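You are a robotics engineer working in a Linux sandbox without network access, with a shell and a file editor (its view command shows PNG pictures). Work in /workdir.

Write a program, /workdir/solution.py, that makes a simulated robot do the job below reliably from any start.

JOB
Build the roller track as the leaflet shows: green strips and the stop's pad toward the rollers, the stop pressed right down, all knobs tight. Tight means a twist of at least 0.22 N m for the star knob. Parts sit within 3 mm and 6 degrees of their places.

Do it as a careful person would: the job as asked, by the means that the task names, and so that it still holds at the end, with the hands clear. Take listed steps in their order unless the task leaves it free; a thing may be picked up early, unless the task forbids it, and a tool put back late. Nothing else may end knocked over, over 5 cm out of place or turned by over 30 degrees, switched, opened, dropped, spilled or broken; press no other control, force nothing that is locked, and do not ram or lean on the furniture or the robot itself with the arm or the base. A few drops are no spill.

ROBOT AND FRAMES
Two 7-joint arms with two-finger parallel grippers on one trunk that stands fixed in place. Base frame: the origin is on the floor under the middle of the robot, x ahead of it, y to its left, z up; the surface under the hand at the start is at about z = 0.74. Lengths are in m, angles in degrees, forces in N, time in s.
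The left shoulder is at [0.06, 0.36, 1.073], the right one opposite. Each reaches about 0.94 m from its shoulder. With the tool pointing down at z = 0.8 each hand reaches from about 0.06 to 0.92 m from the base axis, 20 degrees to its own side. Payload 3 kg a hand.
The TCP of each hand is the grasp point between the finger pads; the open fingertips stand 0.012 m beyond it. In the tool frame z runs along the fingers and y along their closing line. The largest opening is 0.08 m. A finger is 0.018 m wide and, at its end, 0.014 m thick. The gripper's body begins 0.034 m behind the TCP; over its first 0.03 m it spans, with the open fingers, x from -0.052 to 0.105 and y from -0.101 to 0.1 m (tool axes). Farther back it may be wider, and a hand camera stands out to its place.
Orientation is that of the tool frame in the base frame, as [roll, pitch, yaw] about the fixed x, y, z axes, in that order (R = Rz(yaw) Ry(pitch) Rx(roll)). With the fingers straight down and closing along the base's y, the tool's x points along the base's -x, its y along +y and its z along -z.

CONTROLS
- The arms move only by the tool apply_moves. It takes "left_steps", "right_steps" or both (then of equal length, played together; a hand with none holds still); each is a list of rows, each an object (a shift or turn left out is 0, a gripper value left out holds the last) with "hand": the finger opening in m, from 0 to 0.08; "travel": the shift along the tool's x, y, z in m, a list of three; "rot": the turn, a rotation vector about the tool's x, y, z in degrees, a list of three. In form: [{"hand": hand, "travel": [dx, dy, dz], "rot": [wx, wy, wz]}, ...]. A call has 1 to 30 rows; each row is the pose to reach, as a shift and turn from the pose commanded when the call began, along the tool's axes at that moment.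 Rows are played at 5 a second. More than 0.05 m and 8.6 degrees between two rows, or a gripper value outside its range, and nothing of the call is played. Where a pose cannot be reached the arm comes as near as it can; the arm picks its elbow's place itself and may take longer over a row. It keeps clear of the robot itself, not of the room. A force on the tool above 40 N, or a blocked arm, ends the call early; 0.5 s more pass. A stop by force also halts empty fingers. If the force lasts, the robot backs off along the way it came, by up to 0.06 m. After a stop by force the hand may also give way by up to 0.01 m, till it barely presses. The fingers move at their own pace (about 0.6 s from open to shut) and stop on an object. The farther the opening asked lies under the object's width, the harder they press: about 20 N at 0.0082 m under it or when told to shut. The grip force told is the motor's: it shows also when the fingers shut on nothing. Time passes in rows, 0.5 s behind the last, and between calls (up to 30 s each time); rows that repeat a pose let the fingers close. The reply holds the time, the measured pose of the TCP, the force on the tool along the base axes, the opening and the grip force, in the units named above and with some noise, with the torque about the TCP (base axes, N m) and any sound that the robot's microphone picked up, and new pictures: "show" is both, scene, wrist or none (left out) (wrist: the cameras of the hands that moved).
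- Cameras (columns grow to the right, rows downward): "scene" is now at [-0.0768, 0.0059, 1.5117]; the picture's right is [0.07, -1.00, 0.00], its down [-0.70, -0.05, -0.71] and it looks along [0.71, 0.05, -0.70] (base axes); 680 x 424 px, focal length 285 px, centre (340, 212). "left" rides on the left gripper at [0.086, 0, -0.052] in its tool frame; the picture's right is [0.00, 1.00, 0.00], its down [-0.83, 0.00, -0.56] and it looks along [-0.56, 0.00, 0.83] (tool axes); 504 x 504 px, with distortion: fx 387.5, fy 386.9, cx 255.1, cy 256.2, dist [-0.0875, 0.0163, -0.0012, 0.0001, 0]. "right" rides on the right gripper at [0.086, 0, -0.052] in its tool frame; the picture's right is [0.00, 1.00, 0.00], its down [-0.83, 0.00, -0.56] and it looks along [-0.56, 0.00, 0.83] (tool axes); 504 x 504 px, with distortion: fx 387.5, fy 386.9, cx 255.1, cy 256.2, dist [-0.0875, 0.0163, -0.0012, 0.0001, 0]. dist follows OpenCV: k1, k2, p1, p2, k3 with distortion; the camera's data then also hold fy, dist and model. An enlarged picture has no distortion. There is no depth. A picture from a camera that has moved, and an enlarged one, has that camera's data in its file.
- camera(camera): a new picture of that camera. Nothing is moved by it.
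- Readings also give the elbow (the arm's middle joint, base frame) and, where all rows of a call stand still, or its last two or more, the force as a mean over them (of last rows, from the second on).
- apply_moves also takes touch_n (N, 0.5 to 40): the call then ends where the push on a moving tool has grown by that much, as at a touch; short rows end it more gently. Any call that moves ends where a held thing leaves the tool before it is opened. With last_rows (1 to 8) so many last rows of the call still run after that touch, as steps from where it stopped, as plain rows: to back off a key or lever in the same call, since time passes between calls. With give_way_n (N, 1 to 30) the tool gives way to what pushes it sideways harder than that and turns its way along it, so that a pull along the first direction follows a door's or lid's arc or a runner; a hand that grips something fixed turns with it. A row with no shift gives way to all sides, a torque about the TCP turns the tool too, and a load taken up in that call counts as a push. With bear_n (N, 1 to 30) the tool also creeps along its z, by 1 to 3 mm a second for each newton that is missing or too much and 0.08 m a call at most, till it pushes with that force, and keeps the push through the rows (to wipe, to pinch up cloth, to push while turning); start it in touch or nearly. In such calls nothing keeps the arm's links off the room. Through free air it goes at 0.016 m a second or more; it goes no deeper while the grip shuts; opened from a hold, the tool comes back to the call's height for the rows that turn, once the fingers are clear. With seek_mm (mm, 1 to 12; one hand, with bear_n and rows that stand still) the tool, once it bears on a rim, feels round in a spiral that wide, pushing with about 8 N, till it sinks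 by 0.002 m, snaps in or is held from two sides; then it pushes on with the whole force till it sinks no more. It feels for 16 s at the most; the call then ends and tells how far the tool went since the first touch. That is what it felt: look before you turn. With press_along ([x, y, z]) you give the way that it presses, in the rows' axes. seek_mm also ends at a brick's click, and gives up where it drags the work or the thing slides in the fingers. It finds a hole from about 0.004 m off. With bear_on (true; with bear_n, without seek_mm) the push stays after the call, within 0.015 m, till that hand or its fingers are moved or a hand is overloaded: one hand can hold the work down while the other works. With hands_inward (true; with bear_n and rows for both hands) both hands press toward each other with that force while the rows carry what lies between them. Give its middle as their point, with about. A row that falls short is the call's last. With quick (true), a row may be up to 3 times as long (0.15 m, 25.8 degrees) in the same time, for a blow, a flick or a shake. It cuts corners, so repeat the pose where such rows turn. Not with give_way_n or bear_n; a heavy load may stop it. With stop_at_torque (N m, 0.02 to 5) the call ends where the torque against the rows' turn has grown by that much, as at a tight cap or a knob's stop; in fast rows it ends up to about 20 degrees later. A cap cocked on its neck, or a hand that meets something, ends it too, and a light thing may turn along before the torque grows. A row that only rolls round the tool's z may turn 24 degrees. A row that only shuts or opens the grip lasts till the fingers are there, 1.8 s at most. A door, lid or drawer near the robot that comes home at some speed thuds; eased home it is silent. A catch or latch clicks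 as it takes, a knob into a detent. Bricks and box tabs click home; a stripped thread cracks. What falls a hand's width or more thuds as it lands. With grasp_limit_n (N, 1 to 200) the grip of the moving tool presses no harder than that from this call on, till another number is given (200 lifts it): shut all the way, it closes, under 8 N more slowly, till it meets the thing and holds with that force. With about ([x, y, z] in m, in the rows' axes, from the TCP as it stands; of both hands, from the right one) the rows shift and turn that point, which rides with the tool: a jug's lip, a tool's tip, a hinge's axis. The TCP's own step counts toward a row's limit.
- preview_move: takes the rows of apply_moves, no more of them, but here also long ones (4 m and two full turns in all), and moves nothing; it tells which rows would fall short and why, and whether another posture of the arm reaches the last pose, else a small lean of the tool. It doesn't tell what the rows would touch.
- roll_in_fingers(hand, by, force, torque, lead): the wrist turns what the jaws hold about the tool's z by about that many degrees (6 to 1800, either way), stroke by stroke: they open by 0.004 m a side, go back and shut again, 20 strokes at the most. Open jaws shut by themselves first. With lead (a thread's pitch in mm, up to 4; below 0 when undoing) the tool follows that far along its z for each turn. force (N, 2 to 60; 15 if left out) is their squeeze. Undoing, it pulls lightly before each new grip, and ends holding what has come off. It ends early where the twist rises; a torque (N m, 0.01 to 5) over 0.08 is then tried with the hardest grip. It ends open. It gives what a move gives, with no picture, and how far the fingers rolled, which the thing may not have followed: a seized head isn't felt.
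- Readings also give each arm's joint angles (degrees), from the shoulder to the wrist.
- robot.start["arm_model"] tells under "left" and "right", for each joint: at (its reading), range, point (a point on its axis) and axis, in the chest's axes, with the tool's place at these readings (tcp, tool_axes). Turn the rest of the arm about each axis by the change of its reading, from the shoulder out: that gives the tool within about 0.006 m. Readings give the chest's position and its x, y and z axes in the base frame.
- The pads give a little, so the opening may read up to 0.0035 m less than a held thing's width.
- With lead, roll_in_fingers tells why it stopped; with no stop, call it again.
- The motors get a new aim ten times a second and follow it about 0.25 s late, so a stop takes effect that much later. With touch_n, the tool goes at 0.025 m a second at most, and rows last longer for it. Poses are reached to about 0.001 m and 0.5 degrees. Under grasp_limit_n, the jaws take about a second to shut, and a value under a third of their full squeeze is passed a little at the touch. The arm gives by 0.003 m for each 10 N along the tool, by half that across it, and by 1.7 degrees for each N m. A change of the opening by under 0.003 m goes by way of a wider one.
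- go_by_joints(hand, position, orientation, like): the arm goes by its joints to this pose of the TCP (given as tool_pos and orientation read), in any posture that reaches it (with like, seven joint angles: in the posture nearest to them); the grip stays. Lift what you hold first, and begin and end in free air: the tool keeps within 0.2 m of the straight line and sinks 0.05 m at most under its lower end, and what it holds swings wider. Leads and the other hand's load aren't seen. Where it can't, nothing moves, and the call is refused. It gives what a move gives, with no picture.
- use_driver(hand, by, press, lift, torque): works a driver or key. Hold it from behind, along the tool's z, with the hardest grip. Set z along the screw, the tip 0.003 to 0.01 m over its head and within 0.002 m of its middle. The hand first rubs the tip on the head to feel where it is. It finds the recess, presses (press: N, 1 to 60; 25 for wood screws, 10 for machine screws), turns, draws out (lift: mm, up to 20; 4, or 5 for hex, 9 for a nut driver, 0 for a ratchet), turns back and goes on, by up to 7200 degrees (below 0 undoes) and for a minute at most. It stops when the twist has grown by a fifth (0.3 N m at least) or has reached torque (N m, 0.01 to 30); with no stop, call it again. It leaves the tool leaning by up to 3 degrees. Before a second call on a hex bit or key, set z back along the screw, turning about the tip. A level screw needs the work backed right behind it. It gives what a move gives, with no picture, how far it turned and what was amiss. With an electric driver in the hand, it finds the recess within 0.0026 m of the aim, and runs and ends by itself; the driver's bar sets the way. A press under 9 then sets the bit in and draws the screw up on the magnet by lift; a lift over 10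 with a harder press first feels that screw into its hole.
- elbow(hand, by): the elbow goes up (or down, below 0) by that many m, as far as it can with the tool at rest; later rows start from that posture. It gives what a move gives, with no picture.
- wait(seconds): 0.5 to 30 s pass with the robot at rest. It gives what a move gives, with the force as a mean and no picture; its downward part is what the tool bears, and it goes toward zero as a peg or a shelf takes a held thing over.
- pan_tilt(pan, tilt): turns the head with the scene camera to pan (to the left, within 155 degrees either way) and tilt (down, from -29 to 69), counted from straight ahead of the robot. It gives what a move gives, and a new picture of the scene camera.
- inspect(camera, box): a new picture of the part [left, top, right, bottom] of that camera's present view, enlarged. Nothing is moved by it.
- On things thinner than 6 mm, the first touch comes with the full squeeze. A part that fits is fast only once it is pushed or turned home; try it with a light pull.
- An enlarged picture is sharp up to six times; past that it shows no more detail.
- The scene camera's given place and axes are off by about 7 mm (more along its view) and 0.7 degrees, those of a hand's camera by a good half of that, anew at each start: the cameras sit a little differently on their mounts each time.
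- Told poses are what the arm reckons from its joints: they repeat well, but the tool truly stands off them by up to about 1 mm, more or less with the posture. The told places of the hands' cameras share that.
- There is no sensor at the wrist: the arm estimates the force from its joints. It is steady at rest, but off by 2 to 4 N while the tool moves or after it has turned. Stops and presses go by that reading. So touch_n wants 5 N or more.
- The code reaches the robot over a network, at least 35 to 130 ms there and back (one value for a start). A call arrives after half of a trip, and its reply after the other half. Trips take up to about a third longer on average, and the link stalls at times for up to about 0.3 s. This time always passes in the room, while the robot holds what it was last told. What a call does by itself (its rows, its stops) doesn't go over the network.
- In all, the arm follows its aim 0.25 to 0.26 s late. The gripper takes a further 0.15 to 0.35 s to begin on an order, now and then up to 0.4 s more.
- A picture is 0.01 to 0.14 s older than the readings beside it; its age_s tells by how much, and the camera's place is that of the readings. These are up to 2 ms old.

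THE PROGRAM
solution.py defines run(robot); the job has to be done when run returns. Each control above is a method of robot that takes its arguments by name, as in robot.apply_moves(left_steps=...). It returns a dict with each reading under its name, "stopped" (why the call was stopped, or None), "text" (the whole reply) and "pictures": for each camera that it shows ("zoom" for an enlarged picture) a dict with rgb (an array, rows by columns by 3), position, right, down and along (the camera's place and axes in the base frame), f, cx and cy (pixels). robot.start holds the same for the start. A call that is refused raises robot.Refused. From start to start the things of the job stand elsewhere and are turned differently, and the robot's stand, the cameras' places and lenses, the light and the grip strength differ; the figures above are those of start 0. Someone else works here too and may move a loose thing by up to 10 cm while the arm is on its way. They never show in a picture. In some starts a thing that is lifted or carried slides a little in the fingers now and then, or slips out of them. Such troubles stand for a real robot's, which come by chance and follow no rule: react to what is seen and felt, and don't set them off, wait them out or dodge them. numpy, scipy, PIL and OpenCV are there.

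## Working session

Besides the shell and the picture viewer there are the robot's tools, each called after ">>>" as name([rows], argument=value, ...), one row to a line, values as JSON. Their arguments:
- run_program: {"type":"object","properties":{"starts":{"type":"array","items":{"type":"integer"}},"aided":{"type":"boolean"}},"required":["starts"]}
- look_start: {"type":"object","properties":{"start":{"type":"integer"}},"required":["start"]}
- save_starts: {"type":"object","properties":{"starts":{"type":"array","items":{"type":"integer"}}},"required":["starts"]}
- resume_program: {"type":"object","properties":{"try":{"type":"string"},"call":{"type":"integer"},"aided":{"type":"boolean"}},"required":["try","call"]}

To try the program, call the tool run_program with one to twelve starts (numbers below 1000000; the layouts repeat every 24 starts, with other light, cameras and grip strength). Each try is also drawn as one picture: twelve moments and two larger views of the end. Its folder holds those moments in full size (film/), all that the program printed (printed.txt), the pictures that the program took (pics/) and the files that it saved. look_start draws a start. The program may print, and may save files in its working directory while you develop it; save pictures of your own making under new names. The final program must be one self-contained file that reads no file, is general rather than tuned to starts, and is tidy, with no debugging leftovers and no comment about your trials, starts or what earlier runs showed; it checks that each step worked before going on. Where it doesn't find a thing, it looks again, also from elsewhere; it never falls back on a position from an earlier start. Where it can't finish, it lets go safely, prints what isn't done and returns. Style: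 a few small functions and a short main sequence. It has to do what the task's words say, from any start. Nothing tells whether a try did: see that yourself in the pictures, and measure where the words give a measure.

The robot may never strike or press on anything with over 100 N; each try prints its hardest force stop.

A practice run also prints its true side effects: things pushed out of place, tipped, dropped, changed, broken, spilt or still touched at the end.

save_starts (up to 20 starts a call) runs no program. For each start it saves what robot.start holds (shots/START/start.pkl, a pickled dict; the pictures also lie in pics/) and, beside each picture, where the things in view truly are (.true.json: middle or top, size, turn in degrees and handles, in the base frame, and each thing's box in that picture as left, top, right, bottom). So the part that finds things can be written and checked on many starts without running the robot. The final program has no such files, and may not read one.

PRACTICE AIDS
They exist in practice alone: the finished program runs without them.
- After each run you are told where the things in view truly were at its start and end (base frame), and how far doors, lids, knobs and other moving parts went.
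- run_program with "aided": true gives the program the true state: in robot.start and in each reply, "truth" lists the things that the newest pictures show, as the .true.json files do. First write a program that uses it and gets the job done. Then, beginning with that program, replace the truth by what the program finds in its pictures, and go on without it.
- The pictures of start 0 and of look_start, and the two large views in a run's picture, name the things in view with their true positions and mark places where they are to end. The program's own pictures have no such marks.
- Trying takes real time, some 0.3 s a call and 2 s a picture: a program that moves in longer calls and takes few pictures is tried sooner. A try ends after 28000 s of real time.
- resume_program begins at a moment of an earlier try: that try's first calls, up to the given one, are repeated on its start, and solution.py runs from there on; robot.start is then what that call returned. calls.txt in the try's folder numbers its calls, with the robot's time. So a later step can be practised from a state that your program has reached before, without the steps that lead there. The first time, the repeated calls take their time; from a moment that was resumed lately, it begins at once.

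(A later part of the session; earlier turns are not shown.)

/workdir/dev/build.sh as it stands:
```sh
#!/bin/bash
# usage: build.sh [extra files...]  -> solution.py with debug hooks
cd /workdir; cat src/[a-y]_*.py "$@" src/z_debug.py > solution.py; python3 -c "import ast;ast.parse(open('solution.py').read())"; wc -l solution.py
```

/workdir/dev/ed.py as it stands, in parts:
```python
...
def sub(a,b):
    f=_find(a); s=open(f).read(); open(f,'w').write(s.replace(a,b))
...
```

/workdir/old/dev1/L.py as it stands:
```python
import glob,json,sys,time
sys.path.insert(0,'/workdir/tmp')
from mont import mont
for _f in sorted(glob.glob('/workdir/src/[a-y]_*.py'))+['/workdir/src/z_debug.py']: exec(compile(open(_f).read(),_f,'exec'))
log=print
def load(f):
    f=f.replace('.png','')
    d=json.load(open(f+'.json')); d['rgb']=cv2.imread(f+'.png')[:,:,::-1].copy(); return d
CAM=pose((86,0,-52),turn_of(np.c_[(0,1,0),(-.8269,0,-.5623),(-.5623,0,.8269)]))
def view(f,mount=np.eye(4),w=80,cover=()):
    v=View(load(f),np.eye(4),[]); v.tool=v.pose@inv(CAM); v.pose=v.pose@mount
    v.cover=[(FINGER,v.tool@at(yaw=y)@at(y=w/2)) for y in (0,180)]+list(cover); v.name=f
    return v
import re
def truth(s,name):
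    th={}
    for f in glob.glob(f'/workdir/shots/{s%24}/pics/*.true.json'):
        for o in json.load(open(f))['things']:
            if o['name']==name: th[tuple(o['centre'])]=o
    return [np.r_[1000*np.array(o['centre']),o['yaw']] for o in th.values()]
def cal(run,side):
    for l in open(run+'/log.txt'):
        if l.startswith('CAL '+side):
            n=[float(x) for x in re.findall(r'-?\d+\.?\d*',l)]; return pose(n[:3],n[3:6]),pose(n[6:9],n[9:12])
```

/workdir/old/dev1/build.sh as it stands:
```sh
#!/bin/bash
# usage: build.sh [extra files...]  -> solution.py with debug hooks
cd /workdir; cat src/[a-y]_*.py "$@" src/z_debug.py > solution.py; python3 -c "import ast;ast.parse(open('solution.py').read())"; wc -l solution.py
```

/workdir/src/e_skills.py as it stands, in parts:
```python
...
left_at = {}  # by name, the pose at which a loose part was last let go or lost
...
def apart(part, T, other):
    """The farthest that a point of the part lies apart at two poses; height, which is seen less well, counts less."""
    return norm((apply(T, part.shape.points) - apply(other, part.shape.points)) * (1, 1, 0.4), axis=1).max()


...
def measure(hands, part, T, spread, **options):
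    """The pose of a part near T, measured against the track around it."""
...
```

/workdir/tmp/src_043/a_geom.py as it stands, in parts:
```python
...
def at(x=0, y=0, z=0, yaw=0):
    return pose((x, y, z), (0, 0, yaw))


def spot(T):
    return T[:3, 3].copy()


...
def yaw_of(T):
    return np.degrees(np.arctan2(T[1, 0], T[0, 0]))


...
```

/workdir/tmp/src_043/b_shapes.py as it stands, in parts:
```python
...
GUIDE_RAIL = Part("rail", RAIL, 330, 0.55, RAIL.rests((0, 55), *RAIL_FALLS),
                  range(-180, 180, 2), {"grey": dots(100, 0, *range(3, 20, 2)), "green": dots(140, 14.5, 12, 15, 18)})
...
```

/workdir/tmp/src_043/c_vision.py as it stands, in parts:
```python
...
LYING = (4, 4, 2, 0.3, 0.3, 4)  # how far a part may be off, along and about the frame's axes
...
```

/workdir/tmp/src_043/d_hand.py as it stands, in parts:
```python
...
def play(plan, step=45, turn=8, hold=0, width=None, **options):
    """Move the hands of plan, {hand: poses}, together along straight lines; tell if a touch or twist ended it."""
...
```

```bash
cd /workdir; cat src/f_steps.py; cat src/z_debug.py
```

```text
# ---------------------------------------------------------------- the steps

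STOP_SEAT = at(0, -190, 36)


def fit_roller(hand, part, slot):
    """The hand leans no more than its reach demands, and brings the roller in over the frame's end, lined up."""
    seat = at(0, slot, 40)
    holds = [pose(turn=(-hand.sign * (lean - 8) / 4.5, 0, 0)) @ grip((-lean, 0, 2 + lean / 8), 0, lean)
             for lean in range(8, 40, 2)]
    holds = [G for G in holds if hand.reaches(at(x=4) @ seat @ G)]
    alike = [at(yaw=yaw) @ pose(turn=(roll, 0, 0)) for yaw in (0, 180) for roll in (0, 9, -9)]
    take(hand, part, lambda T: [T @ turn @ G for G in holds for turn in alike])
    hand.held = min(hand.held @ alike, key=lambda held: norm(turn_of(holds[0] @ held)))
    y = spot(hand.pose)[1]
    set_down(hand, seat, 20, [(0, 200 * np.sign(y))] * bool(abs(y) > 200))
    confirm([hand], part, seat)


def pass_stop(left):
    """Stand the stop on the near bar, where the right hand gets at it."""
    take(left, END_STOP, lambda T: [T @ grip((0, 4, 42), yaw, lean) for yaw, lean in ((180, -10), (180, -20), (0, 28))])
    set_down(left, END_STOP.spare, 8, tolerance=2)


def fit_stop(right):
    take(right, END_STOP, lambda T: [T @ grip((0, 4, 42))])
    set_down(right, at(z=3) @ STOP_SEAT, 16, push=16)


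def press_stop(right):
    right.move(STOP_SEAT @ grip((0, 0, 100)), STOP_SEAT @ grip((0, 0, 80)), width=0, hold=3)
    lower([right], 14, 4)
    right.move(hold=12, bear_n=28)
    right.shift(z=20)
    right.move(aim(apply(STOP_SEAT, (0, 0, 40)), 150, -40, 0), width=80, hold=1)
    confirm([right], END_STOP, STOP_SEAT, 1.5)


def rail_grips(yaw):
    return lambda T: [T @ grip((x, 3, 17), yaw) for x in (0, 12, -12, 24, -24)]


def fit_near_rail(right, left):
    seat = at(-79, 0, 50, -90)
    take(right, GUIDE_RAIL, rail_grips(0))
    left.swing(aim((-79, 200, 130), 220, 90, 0))
    left.move(aim((-79, 150, 85), 220, 90, 0), width=80)
    set_down(right, seat, 33, [(-200, 0)] * bool(spot(right.pose)[0] < -150), [left])
    confirm([right, left], GUIDE_RAIL, seat)


def pass_far_rail(left):
    """No hand reaches the middle of the far rail's place: lay the rail on the rollers, where both get at its ends."""
    T = left_at[GUIDE_RAIL.name] = next(find(left, GUIDE_RAIL, rail_grips(180)), at())
    if spot(T)[2] < 45 or not upright(T) or yaw_of(T) < 0:
        take(left, GUIDE_RAIL, rail_grips(180))
        set_down(left, at(-28, 55, 54.5, 84), 10, [(-250, 120)] * bool(spot(left.pose)[0] < -80), tolerance=3)
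    return left_at[GUIDE_RAIL.name]


def end_grip(hand, out):
    """Tool pose, in the far rail's axes, with the outer fingertip of the open hand at the rail's end."""
    fingertip = grip((hand.sign * (156 + out), 0, 11), -90, 28) @ pose(turn=(-16 * hand.sign, 0, 0))
    return fingertip @ at(0, 40 * hand.sign, -12)


def pinch_rail(hands, T):
    """Press the rail that lies near T between the two hands, and tell its pose."""
    for hand in hands:
        hand.swing(at(z=130) @ T @ end_grip(hand, 40))
    play({hand: [at(z=70) @ T @ end_grip(hand, 10)] for hand in hands}, hold=1)
    T = left_at[GUIDE_RAIL.name] = measure(hands, GUIDE_RAIL, T, LYING)
    play({hand: [at(z=30) @ T @ end_grip(hand, 8)] for hand in hands})
    check(lower(hands, 30, 10) < 5, "the fingers don't get to the rail's ends")
    play({hand: [T @ end_grip(hand, -10)] for hand in hands}, step=2, hold=2)
    return T


def thread_rail(hands, seat):
    """Line the holes of the pinched rail up with the studs below them, and lower it."""
    def misses(height):
        T = measure(hands, GUIDE_RAIL, left.pose @ left.held, (3, 3, 3, 1, 2, 1))
        left.held = inv(left.pose) @ T
        return apply(at(z=height) @ seat, holes) - apply(T, holes)

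    left, holes = hands[0], [(112 * hand.sign, 0, 0) for hand in hands]
    left.held = inv(left.pose) @ at(z=38) @ seat
    highest = {hand: hand.pose for hand in hands}  # a fingertip would ride over an end that has slid down
    for _ in range(3):
        for _ in range(6):
            shifts = misses(32)
            shifts[:, 1] = shifts[:, 1].mean()
            shifts[:, 2] = shifts[:, 2].clip(None, [spot(highest[hand] - hand.pose)[2] for hand in hands])
            if abs(shifts).max() < 0.6:
                break
            play({hand: [pose(shift) @ hand.pose] for hand, shift in zip(hands, shifts)}, step=2, hold=1)
        play({hand: [at(z=-8) @ hand.pose] for hand in hands}, step=1.5, hold=1)
        if (misses(27)[:, 2] > 0).all():
            return lower(hands, 17)
    raise Trouble("the rail doesn't go onto its studs")


def fit_far_rail(*hands):
    T, seat = pinch_rail(hands, pass_far_rail(hands[0])), at(79, 0, 50, 90)
    way_back = {hand: [at(z=36) @ hand.pose, at(z=3) @ hand.pose] for hand in hands}
    across = at(*spot(seat), yaw_of(seat) - yaw_of(T)) @ at(*-spot(T))
    try:
        play({hand: [at(z=34) @ hand.pose, at(z=38) @ across @ hand.pose] for hand in hands}, step=4, turn=2, hold=1)
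        thread_rail(hands, seat)
    except Trouble:
        play(way_back, step=4, turn=2)
        raise
    finally:
        play({hand: [at(y=18 * hand.sign), at(-20, 18 * hand.sign, 50)] @ hand.pose for hand in hands}, step=5, hold=1)
    confirm(hands, GUIDE_RAIL, seat)


def take_knob(hand, least_lean):
    """Take a knob from the table, each finger on two of its six lobes; a far one with the very fingertips."""
    def grips(T):
        return [T @ at(yaw=60 * round((yaw * hand.sign - yaw_of(T)) / 60)) @ grip((-short, 0, 16 + lean / 12), 0, lean)
                for yaw, lean, short in ways if lean >= least_lean and spot(T)[2] < 5]

    ways = [(yaw, 0, 0) for yaw in (150, 200, 100)]
    ways += [(yaw, lean, short) for lean, short in ((35, 0), (45, 0), (45, 5), (45, 10)) for yaw in (10, 45, -20)]
    take(hand, STAR_KNOB, grips)


def detour(hand, x, y):
    """Places on a knob's way that keep it low and beside the frame: between the rollers it would be lost."""
    entry = (-180, y) if x < 0 else (x, 250 if y > 0 else -280)
    return [(-180, end) for end in (-280, 250) if (spot(hand.pose)[1] / end > 0.8) != (entry[1] == end)] + [entry]


def pass_knob(right):
    """Put a knob down before the frame, where the left hand gets at it."""
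    take_knob(right, 0)
    G = grip((0, 0, spot(inv(right.held))[2]), 180 * round(yaw_of(right.pose) / 180), lean_of(right.pose))
    put_down(right, *[at(x, y) @ G for x, y in detour(right, *spot(STAR_KNOB.spare)[:2])])


def wrist_range(hand, lean):
    """The yaw at which a stroke on a knob begins, and how far it can go with this lean of the hand."""
    return (23 - 17 * hand.sign, 46) if lean > 10 else (75 + 70 * hand.sign, 150)


def stroke(hand, start, angle, pace):
    """Grip the knob, turn it clockwise, let go and go back; round a tight knob the fingers slide."""
    hand.move(hand.pose, turned(hand.pose, -angle), turn=pace, width=0, stop_at_torque=1.5)
    hand.move(hand.pose, turned(hand.pose, wrap(yaw_of(start) - yaw_of(hand.pose))), width=46)
    hand.move(start)


def start_knob(hand, stud, lean):
    """Set a knob on its stud, unless one was left on it, and turn it; let go only if it then stands a light pull."""
    if norm(spot(left_at.get(STAR_KNOB.name, at()) - stud)) > 15:
        take_knob(hand, lean)
        yaw, sweep = wrist_range(hand, lean_of(hand.pose))
        above = stud @ at(z=13.5, yaw=yaw - yaw_of(inv(hand.held)))
        carry(hand, above, detour(hand, *spot(stud)[:2]))
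        line_up(hand, above, 0.8)
        lower([hand], 9)
        hand.move(turned(hand.pose, -sweep, spot(hand.held)), stop_at_torque=0.5)
        check(lower([hand], -20, 1.2) < -11, "the knob's thread hasn't taken")
        let_go(hand)
    del left_at[STAR_KNOB.name]


def see_knob(hand, T):
    """The pose of a knob on its stud, near T but turned any way."""
    seen = refit([hand.look()], STAR_KNOB, T, (0.7, 0.7, 3, 0.5, 0.5, 20))
    check(norm(spot(seen - T)[:2]) < 3, "the knob isn't on its stud")
    return at(*spot(T)[:2], spot(seen)[2], yaw_of(seen))


def tighten_knob(hand, stud, lean):
    """Turn the knob till it is down on the rail and, twice running, stays behind the fingers at their hardest grip."""
    yaw, sweep = wrist_range(hand, lean)
    start = stud @ grip((0, 0, 19), yaw, lean)
    hand.travel(start, width=46)
    hand.move(start, hold=1)
    T, stayed = see_knob(hand, stud @ at(z=4)), 0
    for _ in range(3600 // sweep):
        angle, pace = (46, 2) if stayed else (sweep, 8)
        count = 300 // sweep if spot(T - stud)[2] > 2.5 and not stayed else 1
        for _ in range(count):
            stroke(hand, start, angle, pace)
        before, T = T, see_knob(hand, turned(T, -count * angle))
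        stayed = stayed + 1 if abs(wrap(yaw_of(T) - yaw_of(before), 60)) < 4 else 0
        if stayed == 2:
            break
    check(stayed == 2 and spot(T - stud)[2] < 3.5, "the knob isn't down and tight")
    TRACK.add(KNOB, T)
    hand.shift(z=40)


# ---------------------------------------------------------------- the job

def back_off(hand):
    """Put back what the hand holds, or note about where it was lost, and take the hand away."""
    if hand.part and hand.width > 10:
        with suppress(Trouble):
            return put_down(hand, hand.source)
    if hand.part:
        x, y, _ = spot(hand.source + hand.pose) / 2
        left_at[hand.part.name] = at(x, y, yaw=yaw_of(hand.source @ hand.held))
        hand.part = None
    let_go(hand)


def attempt(hands, step, *arguments):
    """Do a step with the other hand out of the way; try it anew if it doesn't work."""
    busy = [hand for hand in hands if any(hand is argument for argument in arguments)]
    for tries_left in range(9, -1, -1):
        try:
            for hand in hands:
                if hand not in busy or len(busy) > 1:
                    hand.rest()
            return step(*arguments)
        except (Trouble, hands[0].robot.Refused) as trouble:
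            print(f"{step.__name__}: {trouble}")
            for hand in busy:
                with suppress(Trouble):
                    back_off(hand)
            if not tries_left:
                raise


def job(left, right):
    steps = [(find_frame, right), (find_frame, left),
             (fit_roller, left, STEEL_ROLLER, 84), (fit_roller, left, STEEL_ROLLER, 140),
             (fit_roller, right, STEEL_ROLLER, 28), (fit_roller, right, STEEL_ROLLER, -28),
             (fit_roller, left, BRAKE_ROLLER, -84), (fit_roller, right, STEEL_ROLLER, -140),
             (pass_stop, left), (fit_stop, right), (press_stop, right),
             (fit_far_rail, left, right), (fit_near_rail, right, left), (pass_knob, right)]
    for x, bringer, turner in (79, left, left), (-79, right, right), (-79, right, left), (79, right, right):
        stud, lean = at(x, 112 * turner.sign, 70), 35 * (x > 0)
        steps += [(start_knob, bringer, stud, lean if bringer is turner else 35), (tighten_knob, turner, stud, lean)]
    return steps


def run(robot):
    hands = Hand(robot, "left"), Hand(robot, "right")
    steps = job(*hands)
    try:
        while steps:
            attempt(hands, *steps[0])
            del steps[0]
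        print("The roller track is built.")
    except (Trouble, robot.Refused):
        print("Not done:", ", ".join(dict.fromkeys(step.__name__ for step, *_ in steps)))
    for hand in hands:
        with suppress(Trouble, robot.Refused):
            hand.rest()


# ================= DEBUG (development only)
import pickle, os, time, traceback, sys, json
np.set_printoptions(precision=2, suppress=True, linewidth=220)
def log(*a):
    with open('log.txt', 'a') as f: print(*a, file=f)
def vs(v, n=1): return '[' + ' '.join(f'{x:.{n}f}' for x in v) + ']'
def ps(T): return f'{vs(spot(T))} {vs(turn_of(T))}'
CALL = [0]
_note = Hand.note
def note(s, r):
    _note(s, r); s.r = r
    extra = {k: v for k, v in r.items() if not k.startswith(('left_', 'right_', 'chest', 'head', 'time', 'text', 'pictures', 'truth', 'stopped', 'arm_model', 'stops so')) and 'joints allow' not in k}
    z = s.pose[:3, 2]; st = r['stopped'] or ''
    if 'asked' in st: st = 'TWIST' if 'torque' in st else 'TOUCH'
    log(f"  #{CALL[0]}", s.side[0], r['time'], vs(spot(s.pose)), f'yaw {yaw_of(s.pose):.1f} lean {np.degrees(np.arccos(min(1, -z[2]))):.1f}', 'F', vs(r[s.side + '_wrist_force']), 'M', vs(r[s.side + '_ft_torque'], 2), 'w', round(float(s.width), 1), r[s.side + '_grip_force'], 'q', vs(r[s.side + '_joint angles'], 0), st, extra or '')
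Hand.note = note
_look = Hand.look
def look(s, *a, **k):
    v = _look(s, *a, **k); v.name = f'{CALL[0]:04d}_{s.side[0]}'
    with open('views.txt', 'a') as f: print(json.dumps([v.name, s.frame.tolist(), s.mount.tolist(), s.pose.tolist(), s.width]), file=f)
    return v
Hand.look = look
def overlay(v, items, scale=2):
    im = cv2.resize(v.rgb[:, :, ::-1].clip(0, 255).astype(np.uint8), None, fx=scale, fy=scale, interpolation=cv2.INTER_CUBIC)
    for (sh, T), col in zip(items, [(0, 0, 255), (255, 80, 0), (0, 200, 0), (255, 0, 255)] * 9):
        P = apply(T, v.outline(sh, T)[0]); P = P[v.shows(P)]
        for u in v.project(P): cv2.circle(im, tuple(np.round(((u + .5) * scale - .5) * 16).astype(int).tolist()), 16, col, -1, cv2.LINE_AA, 4)
    return im
def shape_name(sh): return next((k for k, v in globals().items() if v is sh), '?')
def dump(v, *items): cv2.imwrite(f'o_{getattr(v, "name", "x")}.jpg', overlay(v, items, 1.5), [cv2.IMWRITE_JPEG_QUALITY, 80])
DEBUG_FITS = [True]
_fit = fit
FITS = []
def fit(views, shape, T, spread, *a):
    T1, q = _fit(views, shape, T, spread, *a); FITS.append((T1, q))
    if shape is TRACK: views[0].F = T1, q
    return T1, q
_refit = refit
def refit(views, part, T, *a, **k):
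    FITS.clear(); T1 = None; t = time.process_time()
    try:
        T1 = _refit(views, part, T, *a, **k); return T1
    finally:
        T1, q = next((f for f in FITS if f[0] is T1), max(FITS, key=lambda f: f[1]))
        log('    fit', sys._getframe(1).f_code.co_name, views[0].name, shape_name(part.shape), f'n{len(FITS)}', 'd', vs(spot(T1 - T)), vs(turn_of(T1 @ inv(T))), 'at', ps(T1), f'q {q:.2f}', *[f'F{vs(spot(v.F[0]))}{v.F[1]:.2f}' for v in views if hasattr(v, 'F')])
        if DEBUG_FITS:
            for v in views: dump(v, (part.shape, T1))
_recognise = recognise
def recognise(view, part, *a):
    found = _recognise(view, part, *a)
    if DEBUG_FITS:
        log('    seen', view.name, part.name, *[f'{vs(spot(T))}{yaw_of(T):.0f}:{q:.2f}' + f' up{vs(T[2, :3])}' * bool(T[2, 2] < .99) for T, q in found[:5] if q > .25]); dump(view, *[(part.shape, T) for T, q in found[:4 if a[1] > 50 else 1]])
    return found
_adjust = adjust
def adjust(model, spread, reach):
    x, q = _adjust(model, spread, reach)
    if len(spread) > 6: log('CAL', vs(x, 2), f'q {q:.2f}')
    return x, q
_check = check
def check(c, text):
    if not c: log('TROUBLE', CALL[0], text)
    _check(c, text)
built = []
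_add = Shape.add
def add(s, shape, T): built.append((shape, T)); _add(s, shape, T)
Shape.add = add
def nominal(n, T):
    x, y, z = spot(T); return {'ROLLER': at(0, 28 * round(y / 28), 40), 'STOP': STOP_SEAT, 'RAIL': at(79 * np.sign(x), 0, 50, 90 * np.sign(x)), 'KNOB': T}[n]
STEP = [0]
_attempt = attempt
def attempt(hands, step, *a):
    with open('states.txt', 'a') as f:
        print(json.dumps(dict(step=STEP[0], call=CALL[0], cal=[(h.frame.tolist(), h.mount.tolist()) for h in hands], built=[(shape_name(s), T.tolist()) for s, T in built], left_at={k: T.tolist() for k, T in left_at.items()})), file=f)
    if STEP[0] >= globals().get('UNTIL', 99): raise Trouble('until')
    log('STEP', STEP[0], step.__name__, a[0].side, 'call', CALL[0], time.strftime('%H:%M:%S')); STEP[0] += 1
    return _attempt(hands, step, *a)
_job = job
def job(*hands):
    steps = _job(*hands)
    if 'RESUME' in globals():
        for h, (f, m) in zip(hands, RESUME['cal']):
            h.pose = inv(np.array(f)) @ h.frame @ h.pose; h.frame, h.mount = np.array(f), np.array(m)
        [TRACK.add(globals()[s], nominal(s, np.array(T))) for s, T in RESUME['built']]; left_at.update({k: np.array(T) for k, T in RESUME['left_at'].items()})
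        STEP[0] = RESUME['step']; CALL[0] += RESUME['call']; steps = steps[STEP[0]:]
        if 'PRE' in globals(): PRE(*hands)
    return steps
class Counting:
    def __init__(s, r): s._r = r
    def __getattr__(s, k):
        a = getattr(s._r, k)
        if k in ('start', 'Refused'): return a
        def f(**kw):
            CALL[0] += 1
            assert CALL[0] < globals().get('CAP', 1200), 'call cap'
            try: return a(**kw)
            except s._r.Refused as e:
                log('TROUBLE', CALL[0], 'refused', k, e); raise
        return f
_run = run
def run(robot):
    try: _run(Counting(robot))
    except Exception:
        log(traceback.format_exc()); print(traceback.format_exc()[-300:])
    log('END', CALL[0], time.strftime('%H:%M:%S'))
_which = which_way_up
def which_way_up(hand, T):
    FITS.clear(); T1 = _which(hand, T)
    log('    way up', f'{CALL[0]:04d}_{hand.side[0]}', *[f'up{f[0][2, 2]:+.1f}:{f[1]:.2f}' for f in FITS[-2:]], 'kept' if T1 is T else 'FLIPPED'); return T1
```

```bash
cd /workdir; cat dev/lb; cat dev/ed.py; cat dev/t55.py | head -60; ls runs | tail -22
```

```text
#!/usr/bin/env python3
# brief log: lb RUN first_call last_call [x: no moves]
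import sys,re,glob
a,b=int(sys.argv[2]),int(sys.argv[3]); call=0; moves=len(sys.argv)<5
for l in open(glob.glob(f'/workdir/runs/{sys.argv[1]}')[0]+'/log.txt'):
    m=re.search(r'#(\d+)|(\d{4})_[lr]|call (\d+)',l)
    if m: call=int(next(g for g in m.groups() if g))
    if not a<=call<=b: continue
    l=re.sub(r' +',' ',l.rstrip()); l=re.sub(r'-0\.0\b','0',l); l=re.sub(r'\.0\b','',l)
    if l.startswith(' fit'): print(l.replace(' fit measure','  m').replace(' fit ','  ')[:170])
    elif l.startswith(' #'):
        if moves or 'TOUCH' in l or 'stopped' in l: print(re.sub(r' q \[.*?\]| M \[.*?\]|yaw |lean ','',l)[:170] if 'Q' not in sys.argv[0] else re.sub('yaw |lean ','',l)[:220])
    else: print(l[:135])
import re,glob
def _find(a):
    fs=[f for f in glob.glob('/workdir/src/[a-y]_*.py') if a in open(f).read()]; assert len(fs)==1,(a,fs); return fs[0]
def sub(a,b):
    f=_find(a); s=open(f).read(); open(f,'w').write(s.replace(a,b))
def redef(name,new):
    f=_find(f'\ndef {name}('); s=open(f).read(); m=re.search(rf'^def {name}\(.*\n(?:(?: .*)?\n)*',s,re.M)
    open(f,'w').write((s[:m.start()]+(new.strip('\n')+'\n\n\n' if new else '')+s[m.end():]).rstrip('\n')+'\n')
from data import *
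import collections
from multiprocessing import Pool
TONES={'a':lambda I:I-80*np.exp(-I/40),'b':lambda I:I-140*np.exp(-I/70),'c':lambda I:26*np.sqrt(I+15),'d':lambda I:30*np.sqrt(I+40)}
def roller(r): return Shape(4, prism(circle(r, corners=36), -59.8, 59.8, 0), prism(circle(12.9), -64.2, 64.2, 0), prism(circle(3.9, corners=16), -77.8, 77.8, 0))
jobs=[(r,c,'seen '+p.name[-6:],p.shape is ROLLER and 'ROLLER' or shape_name(p.shape),T,LYING) for r,c,p,T,q,took in seen('030*') if took and T[2,3]<19.5]
jobs+=[('030_90',c,'bad','ROLLER',at(-60,-310.5,18.3,-2.3),LYING) for c in (142,147,154)]
for n in 'ROLLER','STOP','RAIL','KNOB':
    f=[(r,c,n+' '+k,n,T,(1,1,1,.3,.3,.5)) for r,c,k,T0,T,q in fits('030*',n) if q>.26]
    jobs+=[j for i,j in enumerate(f) if i%(1 if j[2]=='KNOB measure' else 10 if 'see' in j[2] else 3)==0]
def do(j):
    r,c,k,n,T,sp=j; v=raw(r,c); I=v.image; out=[]
    if k=='KNOB measure': k+=f' {lean_of(v.tool)>10}'
    for f in TONES.values():
        v.image=np.float32(f(I)); out.append(L._fit([v],getattr(L,n),T,sp,5)[1])
    return k,out
if __name__=='__main__':
    H=collections.defaultdict(list)
    for k,o in Pool(2).map(do,jobs): H[k].append(o)
    for k,o in H.items(): print(f'{k:20}{len(o):4}',*[vs(np.percentile(c,(0,10,50)),2) for c in np.array(o).T])
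039_start102
040_start102
041_start102
042_start55
043_start108
043_start109
043_start110
043_start111
043_start112
043_start113
043_start114
043_start115
043_start116
043_start117
043_start118
043_start119
044_start108
044_start112
044_start115
045_start105
045_start109
045_start112
```

```bash
cd /workdir; R=runs/043_start108; grep -n "STEP 1[12] " $R/log.txt; awk '/^STEP 11 /,/^STEP 12 /' $R/log.txt | cut -c1-190 | tail -62
```

```text
211:STEP 11 fit_far_rail left call 197 18:12:17
268:STEP 12 fit_near_rail right call 248 18:14:55
STEP 11 fit_far_rail left call 197 18:12:17
  #198 r 348.6 [-1.8 -188.2 199.6] yaw -39.9 lean 0.2 F [0.0 -0.2 -2.4] M [0.26 -0.01 -0.06] w 80.0 0.1 q [13 56 2 51 -1 73 -126]  
  #199 r 351.2 [-200.3 -399.7 259.5] yaw -90.1 lean 0.2 F [0.8 1.5 0.7] M [0.32 -0.05 -0.15] w 80.0 0.1 q [19 9 -22 119 4 53 -96]  
  #200 l 353.6 [-89.6 349.9 331.9] yaw 89.8 lean 25.1 F [-0.9 1.2 0.8] M [-0.20 0.02 -0.02] w 79.8 0.1 q [26 26 -24 86 -15 72 -82]  
    seen 0201_l rail [-246.1 210.7 0.2]-84:0.64
  #202 l 359.3 [-243.0 206.1 253.0] yaw 96.8 lean 25.1 F [0.6 1.1 1.0] M [-0.22 0.00 0.12] w 79.8 0.0 q [39 11 -18 116 -20 66 -52]  
    seen 0203_l rail [-246.5 209.8 0.6]-84:0.78
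  #204 l 363.7 [-228.6 211.4 108.0] yaw 6.0 lean 0.2 F [-0.8 -0.2 0.8] M [0.02 0.05 -0.06] w 79.8 0.0 q [16 22 -2 126 1 32 -160]  
    way up 0205_l up+1.0:0.85 up-1.0:0.70 kept
  #206 l 367.6 [-244.4 204.6 253.1] yaw 96.5 lean 25.4 F [0.2 1.1 1.0] M [-0.23 0.02 0.10] w 79.8 0.2 q [39 11 -17 116 -21 67 -52]  
    seen 0207_l rail [-246.6 209.9 0.3]-84:0.81
  #208 l 372.1 [-228.4 211.9 107.0] yaw 6.4 lean 0.4 F [0.0 1.0 0.5] M [-0.11 -0.04 -0.06] w 79.8 0.0 q [16 22 -1 126 2 32 -161]  
    way up 0209_l up+1.0:0.71 up-1.0:0.75 kept
  #210 l 376.4 [-243.5 210.0 62.8] yaw 96.3 lean 0.3 F [1.0 0.6 -0.6] M [-0.06 0.14 -0.04] w 43.8 0.0 q [34 27 -18 128 18 27 -81]  
  #211 l 378.8 [-243.9 210.1 17.2] yaw 96.3 lean 0.3 F [-1.3 -0.8 0.4] M [0.08 -0.01 0.06] w 43.8 0.0 q [31 34 -14 126 20 22 -83]  
    fit grasp 0212_l RAIL n2 d [-0.8 -0.1 -0.6] [-0.2 -0.0 -0.1] at [-247.5 209.8 -0.3] [-0.1 -0.1 -83.8] q 0.90
  #213 l 380.8 [-243.7 210.1 17.3] yaw 96.3 lean 0.2 F [-1.0 -1.3 0.4] M [0.36 -0.04 0.21] w 27.4 24.3 q [31 34 -14 126 20 22 -83]  
  #214 l 387.4 [-182.0 99.5 76.5] yaw -96.1 lean 0.3 F [0.5 1.6 -4.0] M [-0.42 -0.19 0.21] w 27.4 24.0 q [62 47 -43 105 43 47 81]  
  #215 l 390.0 [-31.0 55.0 101.8] yaw -96.0 lean 0.3 F [0.7 2.1 -4.2] M [-0.42 -0.14 0.31] w 27.4 24.0 q [39 71 -38 48 38 71 94]  
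    fit measure 0216_l RAIL n2 d [-0.9 0.3 0.9] [0.7 -0.2 -0.1] at [-29.2 54.8 85.1] [0.5 -0.7 83.8] q 0.92 F[0.6 1.0 -0.4]0.59
  #217 l 391.8 [-30.0 55.1 81.1] yaw -96.0 lean 1.3 F [1.8 0.2 -5.0] M [-0.13 -0.11 0.30] w 27.4 23.7 q [38 73 -36 47 39 70 94]  
    fit measure 0218_l RAIL n2 d [-0.4 -0.1 -0.3] [-0.4 0.1 -0.0] at [-28.8 54.6 64.1] [-0.2 0.6 83.8] q 0.93 F[1.0 0.9 -0.5]0.58
  #219 l 394.1 [-29.5 54.8 72.3] yaw -96.1 lean 1.0 F [-3.0 0.5 5.7] M [-0.08 -0.27 0.11] w 27.4 24.2 q [38 74 -36 46 39 69 94]  
    fit measure 0220_l RAIL n2 d [0.1 0.2 -0.3] [0.6 -0.0 0.1] at [-28.2 54.6 54.9] [0.2 -0.2 83.8] q 0.96 F[0.6 1.0 -0.5]0.46
  #221 l 396.2 [-29.6 55.1 72.3] yaw -96.1 lean 1.0 F [-1.3 1.2 1.7] M [-0.22 -0.01 0.04] w 37.4 0.2 q [38 74 -36 46 38 69 94]  
  #222 l 397.5 [-29.2 54.8 129.5] yaw -96.1 lean 1.0 F [-0.8 0.9 0.7] M [-0.22 -0.02 -0.03] w 37.4 0.1 q [38 68 -37 48 37 73 94]  
  #223 l 399.0 [-29.3 55.5 200.6] yaw -95.5 lean 0.9 F [-1.9 2.6 0.9] M [-0.35 -0.15 -0.03] w 80.0 0.0 q [37 64 -37 44 35 80 96]  
  #224 l 406.5 [-21.3 215.8 216.9] yaw -6.2 lean 31.6 F [-3.7 -0.3 4.2] M [0.29 0.10 -0.23] w 80.0 0.1 q [-11 35 23 98 9 21 -193]  
  #225 r 408.6 [-55.8 -104.5 214.7] yaw -6.1 lean 31.9 F [0.1 -0.9 -1.3] M [0.20 -0.07 -0.11] w 80.0 0.1 q [10 34 12 100 -8 15 -153]  
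  #226 l 409.7 [-24.3 185.4 155.5] yaw -6.7 lean 31.8 F [-4.4 0.1 4.1] M [0.35 0.17 -0.25] w 80.0 0.1 q [-8 42 22 98 6 15 -191]  
  #226 r 409.7 [-52.8 -74.1 156.1] yaw -6.3 lean 32.0 F [1.5 -0.4 -1.3] M [0.28 0.17 -0.19] w 80.0 0.1 q [15 42 8 96 -11 11 -148]  
    fit measure 0227_l RAIL n2 d [-0.2 -1.2 0.9] [0.1 -0.0 0.1] at [-28.3 53.3 55.8] [0.2 -0.2 83.9] q 0.80 F[0.5 -0.2 -0.2]0.63 F[-0.0 -0.1 -0.5]0.73
  #229 l 411.7 [-25.1 182.6 117.8] yaw -6.2 lean 31.8 F [-4.2 -1.9 3.7] M [0.40 0.11 -0.18] w 80.0 0.1 q [-7 46 22 97 5 11 -190]  
  #229 r 411.7 [-52.9 -73.7 115.3] yaw -6.5 lean 32.1 F [0.8 -1.3 -2.3] M [0.36 0.00 -0.05] w 80.0 0.1 q [15 47 8 95 -12 7 -148]  
  #230 l 413.5 [-25.8 182.4 87.8] yaw -6.2 lean 31.8 F [0.8 0.5 1.0] M [0.11 0.20 0.06] w 80.0 0.0 q [-7 50 22 96 4 9 -191]  
  #230 r 413.5 [-52.5 -73.7 85.9] yaw -6.5 lean 32.2 F [-1.1 0.1 0.0] M [-0.10 -0.14 0.13] w 80.0 0.1 q [15 50 7 93 -12 5 -147]  
  #231 l 416.2 [-25.0 174.7 87.2] yaw -5.8 lean 31.4 F [2.1 17.2 -0.1] M [0.13 -0.01 0.16] w 80.2 0.3 q [-4 50 20 95 4 9 -188]  
  #231 r 416.2 [-49.6 -65.4 85.5] yaw -6.8 lean 31.6 F [-1.7 -15.4 0.8] M [-0.42 0.05 -0.11] w 80.2 0.5 q [18 51 4 91 -13 7 -145]  
  #232 l 422.8 [32.5 141.8 119.8] yaw -2.0 lean 31.3 F [1.3 17.3 -0.3] M [0.26 0.00 0.15] w 80.2 0.3 q [4 55 14 77 1 19 -178]  
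  #232 r 422.8 [26.1 -99.2 117.5] yaw -3.1 lean 31.5 F [-2.3 -15.9 -2.6] M [-0.40 -0.19 -0.24] w 80.2 0.3 q [9 58 13 72 -11 19 -159]  
  #233 l 426.1 [69.0 120.8 119.3] yaw 0.1 lean 31.2 F [0.9 18.1 -0.2] M [0.20 0.03 0.21] w 80.2 0.0 q [8 65 11 60 0 27 -174]  
  #233 r 426.1 [72.1 -120.6 117.2] yaw -0.5 lean 31.6 F [-0.8 -15.1 -2.3] M [-0.62 -0.09 -0.30] w 80.2 0.4 q [7 69 17 53 -10 29 -167]  
    fit measure 0234_l RAIL n8 d [1.6 -0.0 -0.6] [0.6 0.5 0.4] at [80.6 -0.0 87.4] [0.8 -0.1 90.4] q 0.80 F[-0.2 0.2 -1.5]0.58 F[-0.3 -0.4 0.1]0.58
  #236 l 429.0 [68.4 120.8 112.2] yaw 0.1 lean 31.2 F [1.8 18.6 -1.7] M [0.14 0.17 0.15] w 80.2 0.4 q [8 65 11 59 0 26 -174]  
  #236 r 429.0 [69.7 -120.7 112.1] yaw -0.5 lean 31.6 F [-0.3 -16.3 -1.7] M [-0.30 0.07 -0.12] w 80.2 0.3 q [7 69 17 54 -10 28 -166]  
    fit measure 0237_l RAIL n2 d [-1.1 -0.3 1.4] [-0.6 0.1 -0.4] at [79.0 -0.2 81.4] [0.6 0.4 90.1] q 0.80 F[-0.2 0.4 -1.4]0.61 F[-0.0 -0.1 -0.1]0.73
  #239 l 431.0 [68.0 121.2 112.7] yaw 0.2 lean 31.2 F [1.3 18.7 -1.2] M [0.16 0.08 0.24] w 80.2 0.2 q [8 65 11 60 0 26 -174]  
  #239 r 431.0 [70.1 -120.3 113.2] yaw -0.5 lean 31.6 F [-0.7 -17.0 -2.9] M [-0.32 -0.07 -0.15] w 80.2 0.1 q [7 69 17 54 -10 28 -166]  
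    fit measure 0240_l RAIL n2 d [0.2 -0.0 0.3] [0.0 -0.0 0.0] at [79.0 0.2 82.2] [0.6 0.3 90.2] q 0.79 F[-0.1 0.4 -1.5]0.55 F[0.0 -0.1 -0.4]0.67
  #242 l 434.1 [68.1 120.9 105.4] yaw 0.1 lean 31.2 F [1.0 19.2 -0.3] M [0.24 0.11 0.20] w 80.2 0.4 q [8 66 11 59 -0 26 -174]  
  #242 r 434.1 [69.3 -120.4 105.0] yaw -0.5 lean 31.5 F [0.7 -16.5 -0.8] M [-0.55 0.06 -0.09] w 80.2 0.1 q [7 70 17 53 -11 28 -167]  
    fit measure 0243_l RAIL n2 d [-0.0 0.2 -0.3] [0.1 -0.0 -0.0] at [78.9 0.0 74.6] [0.6 0.3 90.1] q 0.73 F[-0.1 0.3 -1.4]0.56 F[-0.3 -0.3 -0.4]0.71
  #245 l 437.5 [68.6 121.3 88.3] yaw 0.1 lean 31.2 F [0.9 16.4 -1.0] M [0.34 -0.09 0.17] w 80.2 0.4 q [8 68 11 57 -0 25 -174]  
  #245 r 437.5 [69.4 -119.9 87.5] yaw -0.5 lean 31.5 F [-0.9 -18.3 -0.5] M [-0.22 -0.04 -0.07] w 80.2 0.3 q [7 72 17 52 -11 28 -167]  
  #246 l 441.2 [46.6 128.7 139.1] yaw 0.1 lean 31.7 F [0.1 -1.7 -1.4] M [0.09 -0.13 -0.13] w 80.0 0.1 q [6 56 12 72 2 22 -176]  
  #246 r 441.2 [47.3 -127.9 139.1] yaw -0.4 lean 32.1 F [-0.2 -1.7 -1.5] M [0.30 -0.09 -0.16] w 80.0 0.2 q [3 60 19 68 -11 24 -166]  
    fit measure 0247_l RAIL n2 d [-0.6 0.1 0.7] [0.3 0.1 -0.0] at [78.4 0.1 50.7] [0.3 -0.2 90.0] q 0.66 F[0.2 -0.1 -0.6]0.66 F[0.2 -0.3 -0.2]0.82
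STEP 12 fit_near_rail right call 248 18:14:55
```

```bash
cd /workdir/dev; export OMP_NUM_THREADS=1; python3 - <<'E'
from ed import *
sub('''    T = left_at[GUIDE_RAIL.name] = measure(hands, GUIDE_RAIL, T, LYING)
    play({hand: [at(z=30)''','''    T = left_at[GUIDE_RAIL.name] = measure(hands, GUIDE_RAIL, T, LYING)
    on_rollers = at(*spot(T)[:2], 55, yaw_of(T))
    T = on_rollers if apart(GUIDE_RAIL, T, on_rollers) < 2 else T
    play({hand: [at(z=30)''')
sub('(hand.sign * (156 + out), 0, 11)','(hand.sign * (156 + out), 0, 9.5)')
E
time python3 mock.py 0 5 2>&1 | tail -8; cd ..; dev/build.sh; rm -rf tmp/src_046; cp -r src tmp/src_046
```

```text
0 250 1876 
5 250 1862 
1183 solution.py
real	0m18.466s
user	0m17.444s
sys	0m0.811s
```

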